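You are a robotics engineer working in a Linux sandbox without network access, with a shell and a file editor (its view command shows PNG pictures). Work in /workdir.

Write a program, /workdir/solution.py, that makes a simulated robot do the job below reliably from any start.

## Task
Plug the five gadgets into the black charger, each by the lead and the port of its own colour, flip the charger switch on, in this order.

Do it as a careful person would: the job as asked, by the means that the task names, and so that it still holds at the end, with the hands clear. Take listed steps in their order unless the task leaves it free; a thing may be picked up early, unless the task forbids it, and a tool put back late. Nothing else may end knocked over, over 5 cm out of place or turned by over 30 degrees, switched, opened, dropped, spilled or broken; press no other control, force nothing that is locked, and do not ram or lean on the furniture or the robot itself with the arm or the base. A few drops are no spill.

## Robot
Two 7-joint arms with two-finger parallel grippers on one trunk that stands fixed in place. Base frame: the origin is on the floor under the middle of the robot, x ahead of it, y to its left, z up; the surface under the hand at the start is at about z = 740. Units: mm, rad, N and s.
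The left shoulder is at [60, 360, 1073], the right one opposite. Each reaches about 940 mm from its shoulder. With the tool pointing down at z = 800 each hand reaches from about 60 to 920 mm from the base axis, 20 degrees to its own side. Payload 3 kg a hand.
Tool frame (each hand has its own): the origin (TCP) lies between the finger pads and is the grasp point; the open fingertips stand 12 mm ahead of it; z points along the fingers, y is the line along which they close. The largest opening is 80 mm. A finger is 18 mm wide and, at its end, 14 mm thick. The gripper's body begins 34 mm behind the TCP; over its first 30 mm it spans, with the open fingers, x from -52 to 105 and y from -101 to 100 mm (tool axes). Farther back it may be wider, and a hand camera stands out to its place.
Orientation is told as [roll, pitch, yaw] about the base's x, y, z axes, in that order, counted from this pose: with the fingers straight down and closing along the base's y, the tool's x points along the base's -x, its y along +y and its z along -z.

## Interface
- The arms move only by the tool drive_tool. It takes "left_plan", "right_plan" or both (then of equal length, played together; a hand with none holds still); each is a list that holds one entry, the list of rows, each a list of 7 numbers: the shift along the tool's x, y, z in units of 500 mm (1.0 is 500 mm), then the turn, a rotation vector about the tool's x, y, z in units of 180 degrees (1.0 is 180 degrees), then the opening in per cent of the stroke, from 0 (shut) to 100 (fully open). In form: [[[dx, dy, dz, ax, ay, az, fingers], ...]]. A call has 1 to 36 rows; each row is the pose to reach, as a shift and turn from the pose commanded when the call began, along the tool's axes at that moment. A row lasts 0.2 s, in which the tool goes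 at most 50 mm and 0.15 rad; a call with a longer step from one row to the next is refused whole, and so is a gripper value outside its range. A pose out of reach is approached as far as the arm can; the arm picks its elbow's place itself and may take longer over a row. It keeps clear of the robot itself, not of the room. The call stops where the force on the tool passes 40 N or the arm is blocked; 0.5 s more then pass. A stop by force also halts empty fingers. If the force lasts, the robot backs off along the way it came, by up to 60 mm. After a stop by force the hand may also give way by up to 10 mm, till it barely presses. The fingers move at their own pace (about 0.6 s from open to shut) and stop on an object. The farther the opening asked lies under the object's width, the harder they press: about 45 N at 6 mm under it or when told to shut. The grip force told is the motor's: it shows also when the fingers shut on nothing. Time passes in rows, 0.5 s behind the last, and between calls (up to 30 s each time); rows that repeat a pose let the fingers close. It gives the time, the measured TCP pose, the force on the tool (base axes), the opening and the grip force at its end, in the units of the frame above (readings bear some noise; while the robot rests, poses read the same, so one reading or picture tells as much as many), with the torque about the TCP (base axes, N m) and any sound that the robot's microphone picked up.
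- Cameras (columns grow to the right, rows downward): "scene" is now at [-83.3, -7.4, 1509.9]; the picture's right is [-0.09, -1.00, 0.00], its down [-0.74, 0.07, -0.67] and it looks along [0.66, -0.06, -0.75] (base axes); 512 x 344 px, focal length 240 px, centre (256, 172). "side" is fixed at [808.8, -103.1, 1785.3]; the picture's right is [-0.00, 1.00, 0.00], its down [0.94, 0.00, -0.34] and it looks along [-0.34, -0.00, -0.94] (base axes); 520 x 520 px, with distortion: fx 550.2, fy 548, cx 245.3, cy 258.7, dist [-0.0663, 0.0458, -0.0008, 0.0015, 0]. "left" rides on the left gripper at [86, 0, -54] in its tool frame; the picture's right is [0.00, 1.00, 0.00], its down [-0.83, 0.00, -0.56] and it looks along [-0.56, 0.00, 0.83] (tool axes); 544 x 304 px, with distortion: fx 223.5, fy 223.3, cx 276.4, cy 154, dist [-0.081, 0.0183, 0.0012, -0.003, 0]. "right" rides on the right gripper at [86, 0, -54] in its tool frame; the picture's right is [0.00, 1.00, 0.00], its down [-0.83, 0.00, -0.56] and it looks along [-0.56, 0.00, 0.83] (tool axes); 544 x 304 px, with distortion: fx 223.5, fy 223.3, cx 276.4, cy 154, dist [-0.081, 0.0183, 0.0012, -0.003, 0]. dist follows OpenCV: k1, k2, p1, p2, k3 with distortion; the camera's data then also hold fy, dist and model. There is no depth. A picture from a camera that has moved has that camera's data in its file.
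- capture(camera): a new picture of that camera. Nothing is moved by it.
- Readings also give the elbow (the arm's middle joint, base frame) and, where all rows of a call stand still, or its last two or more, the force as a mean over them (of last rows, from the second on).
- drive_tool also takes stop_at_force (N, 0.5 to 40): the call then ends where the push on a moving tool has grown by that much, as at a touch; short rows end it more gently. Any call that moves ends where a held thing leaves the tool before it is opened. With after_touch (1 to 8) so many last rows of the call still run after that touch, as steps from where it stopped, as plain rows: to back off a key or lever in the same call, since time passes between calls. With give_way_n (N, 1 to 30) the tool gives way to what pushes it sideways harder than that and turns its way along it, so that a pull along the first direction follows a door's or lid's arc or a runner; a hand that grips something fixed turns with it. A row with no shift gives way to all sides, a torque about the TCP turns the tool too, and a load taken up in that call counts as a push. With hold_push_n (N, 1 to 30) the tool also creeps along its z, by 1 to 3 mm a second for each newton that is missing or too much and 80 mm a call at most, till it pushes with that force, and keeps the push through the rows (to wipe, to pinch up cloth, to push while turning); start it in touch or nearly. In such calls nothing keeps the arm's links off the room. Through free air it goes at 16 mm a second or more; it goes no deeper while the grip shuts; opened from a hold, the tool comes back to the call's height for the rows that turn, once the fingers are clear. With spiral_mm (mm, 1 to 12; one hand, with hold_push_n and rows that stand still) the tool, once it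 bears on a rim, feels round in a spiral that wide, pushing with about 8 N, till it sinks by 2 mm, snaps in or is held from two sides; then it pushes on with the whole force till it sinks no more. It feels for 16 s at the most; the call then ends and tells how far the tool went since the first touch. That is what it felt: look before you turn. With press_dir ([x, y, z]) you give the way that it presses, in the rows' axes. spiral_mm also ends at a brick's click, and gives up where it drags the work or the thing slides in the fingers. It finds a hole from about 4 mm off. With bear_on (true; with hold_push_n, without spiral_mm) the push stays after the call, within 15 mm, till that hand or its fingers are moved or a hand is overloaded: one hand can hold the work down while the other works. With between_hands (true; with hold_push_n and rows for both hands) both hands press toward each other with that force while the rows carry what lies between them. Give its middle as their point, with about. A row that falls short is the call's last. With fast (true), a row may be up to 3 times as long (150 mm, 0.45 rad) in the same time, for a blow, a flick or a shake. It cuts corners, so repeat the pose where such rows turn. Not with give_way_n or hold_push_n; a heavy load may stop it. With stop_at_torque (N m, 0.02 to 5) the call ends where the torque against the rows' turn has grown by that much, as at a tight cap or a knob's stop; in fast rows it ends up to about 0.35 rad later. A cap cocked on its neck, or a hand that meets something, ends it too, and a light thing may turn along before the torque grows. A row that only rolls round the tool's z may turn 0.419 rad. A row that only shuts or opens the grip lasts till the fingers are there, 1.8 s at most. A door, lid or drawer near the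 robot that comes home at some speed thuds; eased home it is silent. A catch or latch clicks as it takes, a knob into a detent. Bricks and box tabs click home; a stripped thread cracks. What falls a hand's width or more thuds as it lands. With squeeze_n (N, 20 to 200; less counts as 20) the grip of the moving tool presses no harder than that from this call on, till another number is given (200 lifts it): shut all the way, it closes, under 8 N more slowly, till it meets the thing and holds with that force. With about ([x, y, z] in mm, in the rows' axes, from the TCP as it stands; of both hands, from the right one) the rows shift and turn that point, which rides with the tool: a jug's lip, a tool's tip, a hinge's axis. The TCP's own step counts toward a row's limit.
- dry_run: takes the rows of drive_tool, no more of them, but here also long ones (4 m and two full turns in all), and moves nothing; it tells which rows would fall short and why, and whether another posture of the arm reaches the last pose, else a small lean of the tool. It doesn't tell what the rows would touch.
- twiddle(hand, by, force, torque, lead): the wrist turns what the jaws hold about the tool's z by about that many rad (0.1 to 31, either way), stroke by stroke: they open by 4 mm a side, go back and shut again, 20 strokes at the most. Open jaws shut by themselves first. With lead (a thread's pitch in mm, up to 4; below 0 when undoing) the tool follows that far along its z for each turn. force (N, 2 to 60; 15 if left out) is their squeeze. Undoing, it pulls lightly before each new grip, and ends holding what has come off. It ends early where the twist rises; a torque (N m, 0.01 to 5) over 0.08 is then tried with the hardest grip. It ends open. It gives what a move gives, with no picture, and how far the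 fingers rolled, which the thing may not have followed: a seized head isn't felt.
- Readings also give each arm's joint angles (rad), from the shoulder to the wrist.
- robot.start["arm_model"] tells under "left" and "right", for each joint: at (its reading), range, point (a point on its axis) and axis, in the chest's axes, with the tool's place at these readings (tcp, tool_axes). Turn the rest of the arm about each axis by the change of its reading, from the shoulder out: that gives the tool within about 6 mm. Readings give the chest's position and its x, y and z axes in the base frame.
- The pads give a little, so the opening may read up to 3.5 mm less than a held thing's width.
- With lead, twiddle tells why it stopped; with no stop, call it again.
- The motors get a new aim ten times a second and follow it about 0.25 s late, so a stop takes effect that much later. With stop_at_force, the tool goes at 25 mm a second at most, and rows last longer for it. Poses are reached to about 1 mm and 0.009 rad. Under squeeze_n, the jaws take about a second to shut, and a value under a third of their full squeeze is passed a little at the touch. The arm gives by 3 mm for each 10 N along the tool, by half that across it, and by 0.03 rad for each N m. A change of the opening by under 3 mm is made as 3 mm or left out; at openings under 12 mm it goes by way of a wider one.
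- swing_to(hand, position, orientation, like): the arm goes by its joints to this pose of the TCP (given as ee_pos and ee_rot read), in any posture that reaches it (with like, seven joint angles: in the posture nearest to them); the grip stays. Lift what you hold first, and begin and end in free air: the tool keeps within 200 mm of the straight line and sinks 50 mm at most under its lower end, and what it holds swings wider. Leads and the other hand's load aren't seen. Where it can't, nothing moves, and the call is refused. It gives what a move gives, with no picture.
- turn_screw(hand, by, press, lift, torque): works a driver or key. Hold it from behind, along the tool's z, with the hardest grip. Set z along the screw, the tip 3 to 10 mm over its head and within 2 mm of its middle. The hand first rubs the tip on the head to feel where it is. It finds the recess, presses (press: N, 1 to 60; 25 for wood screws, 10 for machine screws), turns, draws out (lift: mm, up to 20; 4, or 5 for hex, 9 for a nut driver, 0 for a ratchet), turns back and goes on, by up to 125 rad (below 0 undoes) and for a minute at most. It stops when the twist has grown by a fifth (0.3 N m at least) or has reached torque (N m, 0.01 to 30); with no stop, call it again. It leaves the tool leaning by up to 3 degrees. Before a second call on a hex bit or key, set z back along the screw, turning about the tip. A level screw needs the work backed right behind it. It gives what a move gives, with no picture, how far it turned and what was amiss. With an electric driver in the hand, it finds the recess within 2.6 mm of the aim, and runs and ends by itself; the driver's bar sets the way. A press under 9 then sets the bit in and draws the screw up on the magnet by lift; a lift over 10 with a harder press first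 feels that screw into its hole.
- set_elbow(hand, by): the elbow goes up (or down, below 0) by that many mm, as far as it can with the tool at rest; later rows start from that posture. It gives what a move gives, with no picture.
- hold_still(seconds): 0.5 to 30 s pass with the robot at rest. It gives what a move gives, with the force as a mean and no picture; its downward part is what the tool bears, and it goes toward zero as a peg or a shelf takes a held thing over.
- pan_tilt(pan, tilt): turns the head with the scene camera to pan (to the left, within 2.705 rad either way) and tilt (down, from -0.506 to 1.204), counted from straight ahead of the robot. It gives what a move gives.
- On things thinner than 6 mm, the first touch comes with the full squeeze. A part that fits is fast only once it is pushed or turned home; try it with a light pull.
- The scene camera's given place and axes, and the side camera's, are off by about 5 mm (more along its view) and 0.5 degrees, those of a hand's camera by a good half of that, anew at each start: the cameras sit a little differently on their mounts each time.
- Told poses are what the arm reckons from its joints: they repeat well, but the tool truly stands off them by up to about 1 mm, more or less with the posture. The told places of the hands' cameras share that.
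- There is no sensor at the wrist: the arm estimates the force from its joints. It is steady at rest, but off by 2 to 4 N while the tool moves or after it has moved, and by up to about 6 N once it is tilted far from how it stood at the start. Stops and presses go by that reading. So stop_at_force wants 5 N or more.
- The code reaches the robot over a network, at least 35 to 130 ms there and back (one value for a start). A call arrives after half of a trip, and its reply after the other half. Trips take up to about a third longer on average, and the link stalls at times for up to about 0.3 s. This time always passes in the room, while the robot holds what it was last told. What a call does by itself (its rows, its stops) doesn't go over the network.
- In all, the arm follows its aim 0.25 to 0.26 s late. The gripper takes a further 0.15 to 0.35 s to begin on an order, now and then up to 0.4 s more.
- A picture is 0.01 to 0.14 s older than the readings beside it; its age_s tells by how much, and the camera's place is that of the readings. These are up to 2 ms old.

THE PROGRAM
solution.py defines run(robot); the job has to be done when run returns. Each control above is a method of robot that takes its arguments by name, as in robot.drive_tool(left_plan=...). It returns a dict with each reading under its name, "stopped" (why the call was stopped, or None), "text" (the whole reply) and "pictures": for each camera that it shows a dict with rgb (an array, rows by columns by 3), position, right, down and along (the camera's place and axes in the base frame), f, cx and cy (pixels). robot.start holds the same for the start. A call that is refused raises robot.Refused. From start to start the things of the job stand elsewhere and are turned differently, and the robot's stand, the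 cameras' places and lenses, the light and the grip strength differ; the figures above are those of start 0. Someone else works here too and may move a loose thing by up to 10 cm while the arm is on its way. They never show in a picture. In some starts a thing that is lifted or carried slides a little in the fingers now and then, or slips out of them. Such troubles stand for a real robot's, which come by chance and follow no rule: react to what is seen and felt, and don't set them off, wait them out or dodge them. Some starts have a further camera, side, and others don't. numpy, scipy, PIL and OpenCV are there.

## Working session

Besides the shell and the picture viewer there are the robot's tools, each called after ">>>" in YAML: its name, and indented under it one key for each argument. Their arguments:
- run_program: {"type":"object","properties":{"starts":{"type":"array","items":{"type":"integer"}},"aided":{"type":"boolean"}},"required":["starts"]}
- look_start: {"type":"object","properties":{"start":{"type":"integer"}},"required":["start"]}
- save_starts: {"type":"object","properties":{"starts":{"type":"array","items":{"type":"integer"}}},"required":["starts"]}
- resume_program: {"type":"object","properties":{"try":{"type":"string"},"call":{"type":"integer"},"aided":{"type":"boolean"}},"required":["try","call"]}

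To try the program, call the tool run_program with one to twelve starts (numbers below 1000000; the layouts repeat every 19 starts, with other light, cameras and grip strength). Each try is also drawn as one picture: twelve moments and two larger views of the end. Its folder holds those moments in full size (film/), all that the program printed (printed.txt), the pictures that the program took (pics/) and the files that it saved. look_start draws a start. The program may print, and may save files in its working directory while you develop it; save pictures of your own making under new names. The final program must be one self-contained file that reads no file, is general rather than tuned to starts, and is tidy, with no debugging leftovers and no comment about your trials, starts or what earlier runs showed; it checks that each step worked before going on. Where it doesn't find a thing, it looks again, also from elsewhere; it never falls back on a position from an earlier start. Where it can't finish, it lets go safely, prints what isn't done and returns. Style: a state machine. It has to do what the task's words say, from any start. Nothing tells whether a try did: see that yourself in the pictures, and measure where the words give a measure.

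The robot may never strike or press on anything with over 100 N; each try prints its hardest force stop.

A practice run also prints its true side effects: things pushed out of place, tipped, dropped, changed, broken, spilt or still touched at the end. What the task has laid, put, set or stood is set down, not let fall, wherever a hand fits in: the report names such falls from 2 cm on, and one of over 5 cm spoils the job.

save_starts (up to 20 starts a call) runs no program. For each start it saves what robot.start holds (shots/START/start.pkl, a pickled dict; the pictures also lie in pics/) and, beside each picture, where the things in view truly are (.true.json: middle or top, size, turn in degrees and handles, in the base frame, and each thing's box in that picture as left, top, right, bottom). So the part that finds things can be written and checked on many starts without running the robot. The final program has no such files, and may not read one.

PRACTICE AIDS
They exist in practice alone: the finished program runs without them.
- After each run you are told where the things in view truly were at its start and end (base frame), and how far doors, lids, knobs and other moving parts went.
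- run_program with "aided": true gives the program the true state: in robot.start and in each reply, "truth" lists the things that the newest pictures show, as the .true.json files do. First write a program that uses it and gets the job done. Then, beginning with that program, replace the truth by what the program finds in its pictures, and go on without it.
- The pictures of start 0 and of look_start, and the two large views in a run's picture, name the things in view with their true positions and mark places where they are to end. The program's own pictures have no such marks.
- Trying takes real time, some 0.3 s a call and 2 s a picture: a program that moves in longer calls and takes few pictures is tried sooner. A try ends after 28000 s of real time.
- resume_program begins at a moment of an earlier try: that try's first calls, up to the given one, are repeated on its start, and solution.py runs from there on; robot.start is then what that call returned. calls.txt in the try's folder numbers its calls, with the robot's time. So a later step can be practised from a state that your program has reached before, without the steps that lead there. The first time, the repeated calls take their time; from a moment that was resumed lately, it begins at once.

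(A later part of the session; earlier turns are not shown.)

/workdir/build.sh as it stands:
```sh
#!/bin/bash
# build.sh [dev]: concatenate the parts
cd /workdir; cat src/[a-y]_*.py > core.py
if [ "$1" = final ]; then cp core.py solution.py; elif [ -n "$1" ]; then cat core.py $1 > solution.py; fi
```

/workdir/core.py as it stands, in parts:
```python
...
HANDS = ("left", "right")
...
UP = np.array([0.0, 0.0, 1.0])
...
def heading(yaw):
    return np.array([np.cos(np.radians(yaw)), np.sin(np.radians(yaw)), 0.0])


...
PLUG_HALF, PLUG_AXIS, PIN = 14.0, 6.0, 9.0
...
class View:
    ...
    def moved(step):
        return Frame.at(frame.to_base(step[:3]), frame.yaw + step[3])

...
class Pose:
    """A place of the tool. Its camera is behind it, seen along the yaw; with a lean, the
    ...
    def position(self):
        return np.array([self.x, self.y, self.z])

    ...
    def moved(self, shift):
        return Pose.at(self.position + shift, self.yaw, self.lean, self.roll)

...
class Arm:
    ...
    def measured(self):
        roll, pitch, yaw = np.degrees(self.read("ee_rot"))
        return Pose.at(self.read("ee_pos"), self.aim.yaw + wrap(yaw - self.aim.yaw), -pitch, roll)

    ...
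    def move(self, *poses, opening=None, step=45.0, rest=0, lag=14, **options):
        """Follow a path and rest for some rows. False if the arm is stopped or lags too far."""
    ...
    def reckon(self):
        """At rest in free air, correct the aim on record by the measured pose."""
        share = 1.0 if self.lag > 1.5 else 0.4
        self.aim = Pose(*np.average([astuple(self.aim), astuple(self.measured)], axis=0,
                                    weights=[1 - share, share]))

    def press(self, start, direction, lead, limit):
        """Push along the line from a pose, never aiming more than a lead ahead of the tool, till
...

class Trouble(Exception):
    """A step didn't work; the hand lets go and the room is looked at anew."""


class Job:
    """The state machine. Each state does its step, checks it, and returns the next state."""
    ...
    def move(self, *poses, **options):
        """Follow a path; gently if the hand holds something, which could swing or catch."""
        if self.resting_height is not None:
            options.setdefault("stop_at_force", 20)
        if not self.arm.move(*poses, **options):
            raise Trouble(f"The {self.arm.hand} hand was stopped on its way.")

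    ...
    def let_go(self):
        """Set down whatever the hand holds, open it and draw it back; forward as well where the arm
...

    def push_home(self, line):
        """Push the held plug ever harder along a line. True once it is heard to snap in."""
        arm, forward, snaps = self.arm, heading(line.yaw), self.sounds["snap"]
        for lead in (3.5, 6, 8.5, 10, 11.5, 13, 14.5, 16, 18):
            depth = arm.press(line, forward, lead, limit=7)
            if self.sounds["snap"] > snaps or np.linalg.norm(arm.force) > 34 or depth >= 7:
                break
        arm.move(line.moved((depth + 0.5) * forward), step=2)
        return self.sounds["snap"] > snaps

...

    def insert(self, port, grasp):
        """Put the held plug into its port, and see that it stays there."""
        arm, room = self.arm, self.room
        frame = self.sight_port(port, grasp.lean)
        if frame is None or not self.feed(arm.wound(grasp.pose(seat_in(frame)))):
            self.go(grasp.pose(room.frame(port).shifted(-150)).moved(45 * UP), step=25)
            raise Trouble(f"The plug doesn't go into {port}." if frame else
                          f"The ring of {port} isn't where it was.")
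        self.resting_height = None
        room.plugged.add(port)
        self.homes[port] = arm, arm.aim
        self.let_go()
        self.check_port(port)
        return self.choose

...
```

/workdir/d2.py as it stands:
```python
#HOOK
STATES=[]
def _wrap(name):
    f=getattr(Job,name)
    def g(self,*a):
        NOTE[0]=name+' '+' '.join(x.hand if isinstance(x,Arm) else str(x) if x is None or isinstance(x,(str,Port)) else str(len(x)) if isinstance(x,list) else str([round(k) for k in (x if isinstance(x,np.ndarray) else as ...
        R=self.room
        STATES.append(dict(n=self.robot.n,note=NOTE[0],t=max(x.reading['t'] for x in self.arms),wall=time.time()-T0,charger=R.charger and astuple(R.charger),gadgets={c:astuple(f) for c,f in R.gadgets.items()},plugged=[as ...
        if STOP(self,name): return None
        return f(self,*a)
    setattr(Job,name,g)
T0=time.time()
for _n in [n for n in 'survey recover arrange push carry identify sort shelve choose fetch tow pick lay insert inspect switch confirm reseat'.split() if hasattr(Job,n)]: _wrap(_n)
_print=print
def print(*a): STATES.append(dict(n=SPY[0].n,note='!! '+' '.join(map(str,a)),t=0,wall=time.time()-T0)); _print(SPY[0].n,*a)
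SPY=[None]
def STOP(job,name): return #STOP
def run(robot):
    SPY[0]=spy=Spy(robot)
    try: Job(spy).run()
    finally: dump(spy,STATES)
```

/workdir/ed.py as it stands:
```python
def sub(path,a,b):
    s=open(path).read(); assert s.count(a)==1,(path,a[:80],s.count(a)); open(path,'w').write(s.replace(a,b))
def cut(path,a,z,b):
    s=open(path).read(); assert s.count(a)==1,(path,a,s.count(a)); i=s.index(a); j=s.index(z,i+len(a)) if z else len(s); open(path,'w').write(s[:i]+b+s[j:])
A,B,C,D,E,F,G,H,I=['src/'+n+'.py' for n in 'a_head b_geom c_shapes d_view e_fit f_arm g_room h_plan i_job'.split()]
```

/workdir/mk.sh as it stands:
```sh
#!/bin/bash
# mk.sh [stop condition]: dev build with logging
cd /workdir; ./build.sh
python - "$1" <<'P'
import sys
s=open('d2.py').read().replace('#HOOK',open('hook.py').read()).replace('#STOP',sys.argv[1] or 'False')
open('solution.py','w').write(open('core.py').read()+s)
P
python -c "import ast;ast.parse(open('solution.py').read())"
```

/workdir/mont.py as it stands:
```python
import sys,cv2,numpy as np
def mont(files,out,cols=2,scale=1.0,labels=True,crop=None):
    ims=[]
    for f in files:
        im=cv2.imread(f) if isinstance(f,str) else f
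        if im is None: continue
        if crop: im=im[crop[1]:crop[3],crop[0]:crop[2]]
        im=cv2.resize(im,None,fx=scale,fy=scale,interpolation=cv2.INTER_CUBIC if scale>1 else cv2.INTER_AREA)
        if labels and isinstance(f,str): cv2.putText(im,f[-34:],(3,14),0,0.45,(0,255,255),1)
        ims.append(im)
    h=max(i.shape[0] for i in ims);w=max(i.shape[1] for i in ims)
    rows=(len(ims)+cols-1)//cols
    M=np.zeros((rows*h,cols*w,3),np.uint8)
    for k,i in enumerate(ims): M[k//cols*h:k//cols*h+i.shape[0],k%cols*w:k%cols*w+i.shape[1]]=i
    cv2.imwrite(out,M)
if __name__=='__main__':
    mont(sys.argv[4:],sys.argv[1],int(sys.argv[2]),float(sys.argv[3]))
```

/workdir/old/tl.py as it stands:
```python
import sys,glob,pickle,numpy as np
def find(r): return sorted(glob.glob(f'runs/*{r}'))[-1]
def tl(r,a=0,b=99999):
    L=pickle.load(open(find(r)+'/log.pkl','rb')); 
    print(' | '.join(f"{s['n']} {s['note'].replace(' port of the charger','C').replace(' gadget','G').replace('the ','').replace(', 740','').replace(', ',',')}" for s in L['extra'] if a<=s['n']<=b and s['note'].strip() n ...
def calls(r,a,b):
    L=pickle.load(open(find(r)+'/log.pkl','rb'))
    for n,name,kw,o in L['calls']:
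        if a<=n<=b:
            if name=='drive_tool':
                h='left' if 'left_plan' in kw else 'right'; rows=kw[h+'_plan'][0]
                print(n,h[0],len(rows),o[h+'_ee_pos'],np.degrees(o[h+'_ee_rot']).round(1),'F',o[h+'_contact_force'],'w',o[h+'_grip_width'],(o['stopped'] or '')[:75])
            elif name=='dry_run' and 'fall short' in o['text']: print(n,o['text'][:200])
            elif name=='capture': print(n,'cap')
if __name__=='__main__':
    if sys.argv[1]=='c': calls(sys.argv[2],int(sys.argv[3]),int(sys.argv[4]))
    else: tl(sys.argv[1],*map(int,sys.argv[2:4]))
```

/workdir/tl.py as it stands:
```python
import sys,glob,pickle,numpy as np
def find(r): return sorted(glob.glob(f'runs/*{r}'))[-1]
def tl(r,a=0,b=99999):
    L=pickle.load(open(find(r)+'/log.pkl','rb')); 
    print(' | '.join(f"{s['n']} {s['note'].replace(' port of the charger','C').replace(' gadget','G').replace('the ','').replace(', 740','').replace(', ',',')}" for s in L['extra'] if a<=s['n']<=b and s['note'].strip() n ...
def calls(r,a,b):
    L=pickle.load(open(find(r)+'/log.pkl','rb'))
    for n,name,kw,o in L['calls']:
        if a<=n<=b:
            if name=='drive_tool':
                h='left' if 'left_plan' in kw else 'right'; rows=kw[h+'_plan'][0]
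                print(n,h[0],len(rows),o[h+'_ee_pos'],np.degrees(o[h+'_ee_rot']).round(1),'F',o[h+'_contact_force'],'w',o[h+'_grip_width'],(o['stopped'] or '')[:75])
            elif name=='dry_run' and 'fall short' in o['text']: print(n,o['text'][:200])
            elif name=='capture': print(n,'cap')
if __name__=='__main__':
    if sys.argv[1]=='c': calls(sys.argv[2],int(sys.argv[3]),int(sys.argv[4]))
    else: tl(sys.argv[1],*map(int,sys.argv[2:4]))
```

```bash
cd /workdir; python3 - <<'E'
from ed import *
cut(I,'    def push_home(self, line):','    def insert(self, port, grasp):','''    def push_home(self, line, pushes=STRAIGHT_PUSHES):
        """Push the held plug ever harder along a line. True once it is heard to snap in."""
        arm, forward, snaps = self.arm, heading(line.yaw), self.sounds["snap"]
        for lead, drop in pushes:
            depth = arm.press(line.moved(-drop * UP), forward, lead, limit=7)
            if (self.sounds["snap"] > snaps or depth >= 7
                    or np.linalg.norm(arm.force) > 34 or arm.reading["stopped"]):
                break
        arm.move(replace(line.moved((depth + 0.5) * forward), z=arm.measured.z), step=2)
        return self.sounds["snap"] > snaps

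    def feed(self, home):
        """Push the held plug home; if it meets the port's rim, then a little to each side in turn.
        If it doesn't snap in, draw it back and return False."""
        forward, side = heading(home.yaw), heading(home.yaw + 90)
        for left, up in ((0, 0), (0, 2.5), (0, -2.5), (2.5, 0), (-2.5, 0)):
            line = home.moved(left * side + up * UP)
            self.move(line.moved(-(PIN + 6) * forward), step=10, rest=1, stop_at_force=35)
            self.arm.reckon()
            self.move(line.moved(-(PIN + 1) * forward), step=2)
            if self.push_home(line, LEVERING_PUSHES if up > 0 else STRAIGHT_PUSHES):
                return True
        self.move(home.moved(-25 * forward), home.moved(-70 * forward + 20 * UP), step=10)
        return False

''')
sub(I,'''class Trouble(Exception):''','''# How far the hand aims ahead of a plug, and how far under it, in one push after another. A plug
# whose cord kept its tail up is held nose down, and has to be levered level in the port's mouth.
STRAIGHT_PUSHES = [(lead, 0) for lead in (3.5, 6, 8.5, 10, 11.5, 13, 14.5, 16, 18)]
LEVERING_PUSHES = STRAIGHT_PUSHES[:3] + [(6, 5), (6, 8), (6, 10), (7, 12), (8.5, 14), (10, 14)]


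class Trouble(Exception):''')
E
python3 tl.py c 029_start1068 1453 1475 | cut -c1-110; python3 tl.py c 034_start1109 1072 1082 | cut -c1-110;  python3 tl.py c 033_start1092 643 662 | cut -c1-110
```

```text
1453 l 3 [370.3, -56.6, 800.7] [ -0.1 -28.  -77. ] F [1.9, 3.3, 0.7] w 11.0 
1455 l 15 [554.1, -271.9, 870.4] [  0.1 -28.    0.1] F [1.4, 1.7, 0.4] w 11.0 
1456 cap
1458 l 6 [574.9, -275.0, 805.4] [  0.1 -28.    0.1] F [1.5, 3.1, 1.1] w 11.0 
1459 cap
1460 l 4 [581.1, -274.6, 777.7] [  0.1 -28.    0.1] F [2.2, 0.9, 0.4] w 11.0 
1461 l 3 [585.7, -273.7, 777.7] [  0.1 -28.    0.1] F [1.7, 1.8, 0.4] w 11.0 
1462 l 3 [588.0, -273.8, 778.2] [  0.1 -27.9   0.1] F [-1.1, 1.1, 2.0] w 11.0 
1463 l 3 [588.6, -273.8, 778.1] [  0.1 -27.9   0.2] F [-3.6, 2.7, 2.7] w 11.0 
1464 l 2 [588.8, -273.8, 778.1] [  0.1 -27.9   0.2] F [-4.6, 3.4, 2.9] w 11.0 
1465 l 3 [589.7, -274.0, 778.2] [ -0.1 -27.6   0.3] F [-10.7, 6.8, 3.7] w 11.0 
1466 l 2 [591.1, -274.1, 778.2] [ -0.1 -27.6   0.3] F [-10.5, 5.9, 3.3] w 11.0 
1467 l 2 [591.2, -274.2, 778.2] [ -0.1 -27.6   0.3] F [-12.9, 7.2, 3.7] w 11.0 
1468 l 3 [591.9, -274.7, 778.4] [  0.  -27.5   0.3] F [-16.3, 10.1, 4.5] w 11.0 
1469 l 2 [592.3, -274.9, 778.5] [  0.  -27.4   0.4] F [-17.6, 11.2, 4.5] w 11.0 
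1470 l 2 [592.3, -274.9, 778.4] [  0.  -27.4   0.4] F [-17.5, 11.3, 4.4] w 11.0 
1471 l 2 [592.6, -274.9, 778.4] [  0.  -27.3   0.4] F [-20.4, 13.0, 5.2] w 11.2 
1472 l 2 [592.8, -275.1, 778.4] [  0.1 -27.3   0.5] F [-22.6, 14.1, 6.4] w 11.2 
1473 l 6 [592.7, -274.5, 778.1] [ -0.4 -27.8   0. ] F [1.6, 1.0, 1.4] w 11.2 
1474 l 3 [581.4, -273.4, 779.1] [ -0.3 -27.6   0.1] F [3.9, 3.4, -3.0] w 11.0 
1475 l 3 [585.2, -274.0, 780.4] [ -0.2 -28.    0.1] F [-1.2, 3.8, -1.8] w 11.0 
1073 r 7 [701.1, -323.0, 869.8] [ -0.3 -28.1   1.9] F [-0.3, 2.0, 1.8] w 11.2 
1074 cap
1076 r 6 [725.7, -324.8, 805.8] [  0.3 -28.1   0.2] F [-1.3, 1.4, 4.4] w 11.2 
1077 cap
1078 r 4 [730.9, -324.5, 777.8] [  0.3 -28.   -0.3] F [-0.2, 1.1, 2.8] w 11.2 
1079 r 3 [736.7, -324.0, 778.1] [ -0.3 -28.    0. ] F [-0.6, 1.5, 1.7] w 11.2 
1080 r 3 [740.2, -324.4, 778.1] [ -0.3 -28.    0. ] F [0.1, 2.2, 1.3] w 11.2 
1081 r 3 [743.2, -324.5, 779.6] [ -0.3 -28.1  -0.1] F [-3.8, 0.7, 4.9] w 11.2 
1082 r 3 [743.8, -324.1, 779.6] [ -0.3 -28.1   0. ] F [-10.6, -0.3, 8.3] w 11.2 
643 r 6 [670.0, -504.2, 805.9] [ -0.1 -24.    0. ] F [-1.1, 2.8, 0.9] w 11.3 
644 cap
645 r 5 [680.7, -504.1, 777.2] [ -0.1 -24.    0. ] F [-0.8, 0.9, 0.8] w 11.3 
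646 r 3 [685.0, -503.9, 777.9] [ -0.1 -24.    0. ] F [-2.5, 0.2, 0.4] w 11.3 
647 r 3 [686.9, -504.0, 778.0] [ -0.2 -23.9   0.1] F [-7.0, -0.4, 0.8] w 11.3 
648 r 2 [687.2, -504.1, 777.9] [ -0.2 -23.8   0.1] F [-10.8, 0.7, 2.1] w 11.3 
649 r 3 [687.3, -504.1, 778.0] [ -0.1 -23.7   0. ] F [-20.8, 1.7, 4.1] w 11.2 
650 r 3 [688.7, -504.3, 776.2] [  0.  -23.5   0. ] F [-22.1, 2.6, 2.9] w 11.2 
651 r 2 [688.7, -504.2, 776.2] [  0.  -23.4   0.1] F [-25.6, 2.1, 2.6] w 11.2 
652 r 2 [689.2, -504.4, 776.5] [  0.  -23.3   0.1] F [-31.2, 3.0, 4.2] w 11.2 
653 r 2 [689.2, -504.4, 776.4] [  0.  -23.3   0.1] F [-31.1, 3.1, 4.1] w 11.2 
654 r 2 [690.2, -504.4, 775.3] [  0.  -23.2   0.1] F [-31.6, 3.9, 3.2] w 11.2 
655 r 2 [690.3, -504.3, 775.3] [  0.  -23.1   0. ] F [-35.2, 3.1, 3.6] w 11.2 
656 r 6 [690.3, -504.2, 776.3] [ -0.2 -23.7   0. ] F [-5.0, 0.2, -2.2] w 11.2 
657 r 3 [681.1, -503.9, 779.5] [ -0.1 -23.8   0. ] F [1.0, 1.4, -3.2] w 11.2 
658 r 3 [685.0, -503.8, 780.3] [ -0.2 -23.9   0.1] F [-3.9, -0.4, 0.7] w 11.2 
659 r 3 [688.2, -503.5, 780.2] [ -0.1 -23.9   0. ] F [-3.4, -0.9, -1.4] w 11.2 
660 r 3 [689.8, -504.2, 778.4] [ -0.1 -23.7  -0.1] F [-6.3, 0.5, -2.0] w 11.2 
661 r 2 [689.8, -504.2, 778.4] [ -0.1 -23.6   0. ] F [-9.4, 1.0, -1.8] w 11.2 
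662 r 3 [689.8, -504.2, 778.2] [ -0.1 -23.4   0. ] F [-19.1, 1.9, -0.4] w 11.2 
```

```bash
cd /workdir; cat > x6.py <<'E'

def run(robot):
    robot.start["pictures"] = {h: robot.capture(camera=h)["pictures"][h] for h in HANDS}
    job = Job(robot); arm = job.arm = job.arms[1]; arm.opening = 0; job.resting_height = 757
    t = robot.start["t"]
    home = Pose(749.5, -319.2, 778.0, 0, 28) if t < 1600 else Pose(740.4, -322.2, 778, 0, 28) if t < 1800 else Pose(745.9, -324.5, 778, 0, 28)
    press = arm.press
    def told(line, d, lead, limit):
        r = press(line, d, lead, limit); print(lead, round(line.z, 1), arm.measured.position.round(1), arm.force, job.sounds["snap"], (arm.reading["stopped"] or "")[:20]); return r
    arm.press = told
    print(t, job.feed(home)); job.resting_height = None; job.let_go(); robot.capture(camera="right"); robot.hold_still(seconds=3)
E
./build.sh x6.py; grep -E "^(934|1077) " runs/034_start1109/calls.txt
```

```text
934 1706.5 s capture
1077 1890.6 s capture
```

>>> resume_program:
  try: "034_start1109"
  call: 806

```text
start 1109: the program ran to its end; ended at 1574 s after 34 calls; force stops 0; side effects: none; picture: runs/036_start1109/film.png
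truly, at the start (base frame, mm): green lead middle [472.0, 127.0, 742.0]; green plug middle [455.0, -10.0, 746.0], turned -88.0 degrees; green plug middle [497.0, -9.0, 746.0], turned -115.0 degrees; red lead middle [545.0, 119.0, 743.0]; red plug middle [548.0, -45.0, 746.0], turned -138.0 degrees; red plug middle [589.0, -38.0, 746.0], turned -88.0 degrees; yellow lead middle [603.0, 78.0, 743.0]; yellow plug middle [670.0, -37.0, 746.0], turned -144.0 degrees; yellow plug middle [702.0, -11.0, 746.0], turned -145.0 degrees; blue lead middle [556.0, -283.0, 744.0]; blue plug middle [488.0, -151.0, 746.0], turned 22.0 degrees; blue plug middle [528.0, -138.0, 746.0], turned 38.0 degrees; pink lead middle [597.0, -301.0, 743.0]; pink plug middle [596.0, -173.0, 746.0], turned 178.0 degrees; pink plug middle [638.0, -191.0, 746.0], turned -176.0 degrees; charger switch middle [807.0, -120.0, 797.0], turned to -9.0 degrees (shut -9.0, open 9.0)
truly, at the end (base frame, mm): green lead middle [642.0, -226.0, 755.0]; green plug middle [760.0, -319.0, 768.0], turned -90.0 degrees; green plug middle [750.0, -126.0, 768.0], turned 161.0 degrees; red lead middle [615.0, -253.0, 749.0]; red plug middle [756.0, -419.0, 768.0], turned -145.0 degrees; red plug middle [750.0, -88.0, 768.0], turned -143.0 degrees; yellow lead middle [638.0, -114.0, 752.0]; yellow plug middle [766.0, -228.0, 768.0], turned -138.0 degrees; yellow plug middle [750.0, -12.0, 768.0], turned 170.0 degrees; blue lead middle [622.0, 89.0, 749.0]; blue plug middle [748.0, 230.0, 768.0], turned -139.0 degrees; blue plug middle [750.0, -50.0, 768.0], turned -169.0 degrees; pink lead middle [636.0, 72.0, 755.0]; pink plug middle [760.0, 121.0, 768.0], turned 147.0 degrees; pink plug middle [750.0, 26.0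, 768.0], turned 160.0 degrees; charger switch middle [807.0, -120.0, 797.0], turned to -9.0 degrees (shut -9.0, open 9.0)
truly, parts that move: charger switch turns from -9 (shut) to 9 (open) degrees: -9 at the start, -9 to -9 on the way, -9 at the end
3.5 778.0 [ 739.4 -319.3  779.2] [-12.5  -0.8   6.8] 0 
6 778.0 [ 739.7 -319.4  779.2] [-22.4  -0.8   7.5] 0 
8.5 778.0 [ 739.7 -319.4  779.2] [-29.5  -0.3   8.7] 0 
10 778.0 [ 741.4 -319.3  778.6] [-34.9   0.1  10.1] 0 
3.5 780.5 [ 740.  -319.1  779.5] [-9.4  2.1 -1.7] 0 
6 780.5 [ 740.5 -319.1  778.8] [-15.3   2.3  -1.4] 0 
8.5 780.5 [ 740.7 -319.1  779. ] [-27.1   1.5   0.8] 0 
6 775.5 [ 740.6 -319.2  778.5] [-22.1   2.4   7.1] 0 
6 772.5 [ 740.7 -319.2  778.4] [-23.4   2.6  10.9] 0 
6 770.5 [ 741.9 -319.4  775.6] [-22.4   2.5  11.5] 0 
7 768.5 [ 743.2 -319.2  774.1] [-23.7   3.5  13.3] 0 
8.5 766.5 [ 747.6 -319.2  771.5] [-32.3   3.5  12.5] 1 
1534.7 True
```

>>> resume_program:
  try: "034_start1109"
  call: 934

```text
start 1109: the program ran to its end; ended at 1748 s after 36 calls; force stops 0; side effects: none; picture: runs/037_start1109/film.png
truly, at the start (base frame, mm): green lead middle [472.0, 127.0, 742.0]; green plug middle [455.0, -10.0, 746.0], turned -88.0 degrees; green plug middle [497.0, -9.0, 746.0], turned -115.0 degrees; red lead middle [545.0, 119.0, 743.0]; red plug middle [548.0, -45.0, 746.0], turned -138.0 degrees; red plug middle [589.0, -38.0, 746.0], turned -88.0 degrees; yellow lead middle [603.0, 78.0, 743.0]; yellow plug middle [670.0, -37.0, 746.0], turned -144.0 degrees; yellow plug middle [702.0, -11.0, 746.0], turned -145.0 degrees; blue lead middle [556.0, -283.0, 744.0]; blue plug middle [488.0, -151.0, 746.0], turned 22.0 degrees; blue plug middle [528.0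, -138.0, 746.0], turned 38.0 degrees; pink lead middle [597.0, -301.0, 743.0]; pink plug middle [596.0, -173.0, 746.0], turned 178.0 degrees; pink plug middle [638.0, -191.0, 746.0], turned -176.0 degrees; charger switch middle [807.0, -120.0, 797.0], turned to -9.0 degrees (shut -9.0, open 9.0)
truly, at the end (base frame, mm): green lead middle [643.0, -228.0, 755.0]; green plug middle [759.0, -321.0, 769.0], turned -90.0 degrees; green plug middle [750.0, -126.0, 768.0], turned 154.0 degrees; red lead middle [615.0, -253.0, 749.0]; red plug middle [756.0, -419.0, 768.0], turned -149.0 degrees; red plug middle [750.0, -88.0, 768.0], turned -143.0 degrees; yellow lead middle [638.0, -114.0, 753.0]; yellow plug middle [766.0, -228.0, 768.0], turned -136.0 degrees; yellow plug middle [750.0, -12.0, 768.0], turned 171.0 degrees; blue lead middle [622.0, 89.0, 750.0]; blue plug middle [748.0, 230.0, 768.0], turned -139.0 degrees; blue plug middle [750.0, -50.0, 768.0], turned -169.0 degrees; pink lead middle [636.0, 72.0, 755.0]; pink plug middle [760.0, 121.0, 768.0], turned 147.0 degrees; pink plug middle [750.0, 26.0, 768.0], turned 160.0 degrees; charger switch middle [807.0, -120.0, 797.0], turned to -9.0 degrees (shut -9.0, open 9.0)
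truly, parts that move: charger switch turns from -9 (shut) to 9 (open) degrees: -9 at the start, -9 to -9 on the way, -9 at the end
3.5 778.0 [ 737.7 -321.5  778. ] [-13.9   2.5   5.4] 0 
6 778.0 [ 738.2 -321.5  778. ] [-19.8   2.8   6.3] 0 
8.5 778.0 [ 738.7 -321.4  777.8] [-30.3   1.4   8.8] 0 
10 778.0 [ 738.7 -321.4  777.9] [-33.3   1.6   9.4] 0 
3.5 780.5 [ 737.9 -321.9  779.6] [-10.6   2.2   0.9] 0 
6 780.5 [ 738.1 -321.8  779.6] [-20.3   0.8   3. ] 0 
8.5 780.5 [ 738.9 -321.8  779.7] [-25.5   2.1   5. ] 0 
6 775.5 [ 739.1 -321.8  779.2] [-23.5   0.4   9.4] 0 
6 772.5 [ 739.2 -321.7  778.7] [-26.2  -0.1  14.6] 0 
6 770.5 [ 739.3 -321.7  774.7] [-23.8   0.6  13.8] 0 
7 768.5 [ 740.  -321.9  772. ] [-24.1   0.5  12.7] 0 
8.5 766.5 [ 744.4 -321.9  770. ] [-29.8   0.3  12. ] 1 
1706.5 True
```

```bash
cd /workdir; python3 - <<'E'
from ed import *
sub(I,"[(6, 5), (6, 8), (6, 10), (7, 12), (8.5, 14), (10, 14)]","[(6, 5), (6, 8), (6, 10), (7, 12), (8.5, 14), (8.5, 16), (10, 17)]")
E
cp -r src src_v28; ./mk.sh ""; python3 - <<'E'
import cv2,glob,numpy as np
from mont import mont
ims=[]
for d in sorted(glob.glob('runs/034_*')):
    f=sorted(glob.glob(d+'/film/*.png'))[-1]; im=cv2.imread(f); im=cv2.resize(im,(420,int(420*im.shape[0]/im.shape[1])),interpolation=cv2.INTER_AREA); cv2.putText(im,d[-4:],(3,14),0,0.5,(0,255,255),1); ims.append(im)
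mont(ims,'v/a.png',4,1.0)
E
```

```text
(no output)
```

View /workdir/v/a.png

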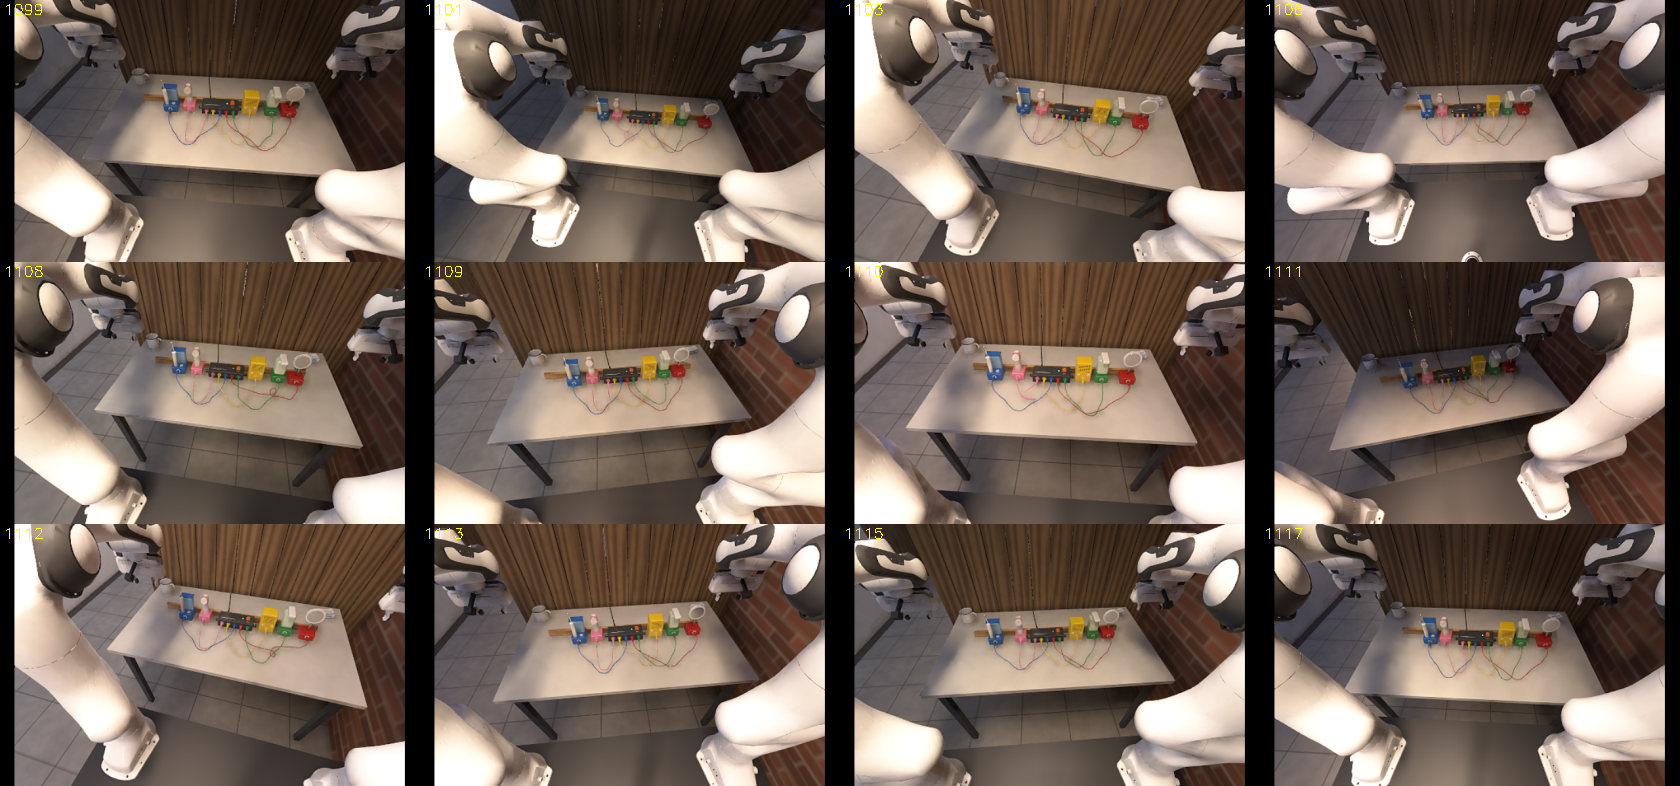

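```bash
cd /workdir; df -h /workdir | tail -1; python3 -c "print([19*(2000+137*k)+l for k,l in enumerate([0,2,3,5,12,14,9,7,4,15,6,18])])"
```

```text
/dev/vda        252G  6.9G   75G   9% /
[38000, 40605, 43209, 45814, 48424, 51029, 53627, 56228, 58828, 61442, 64036, 66651]
```

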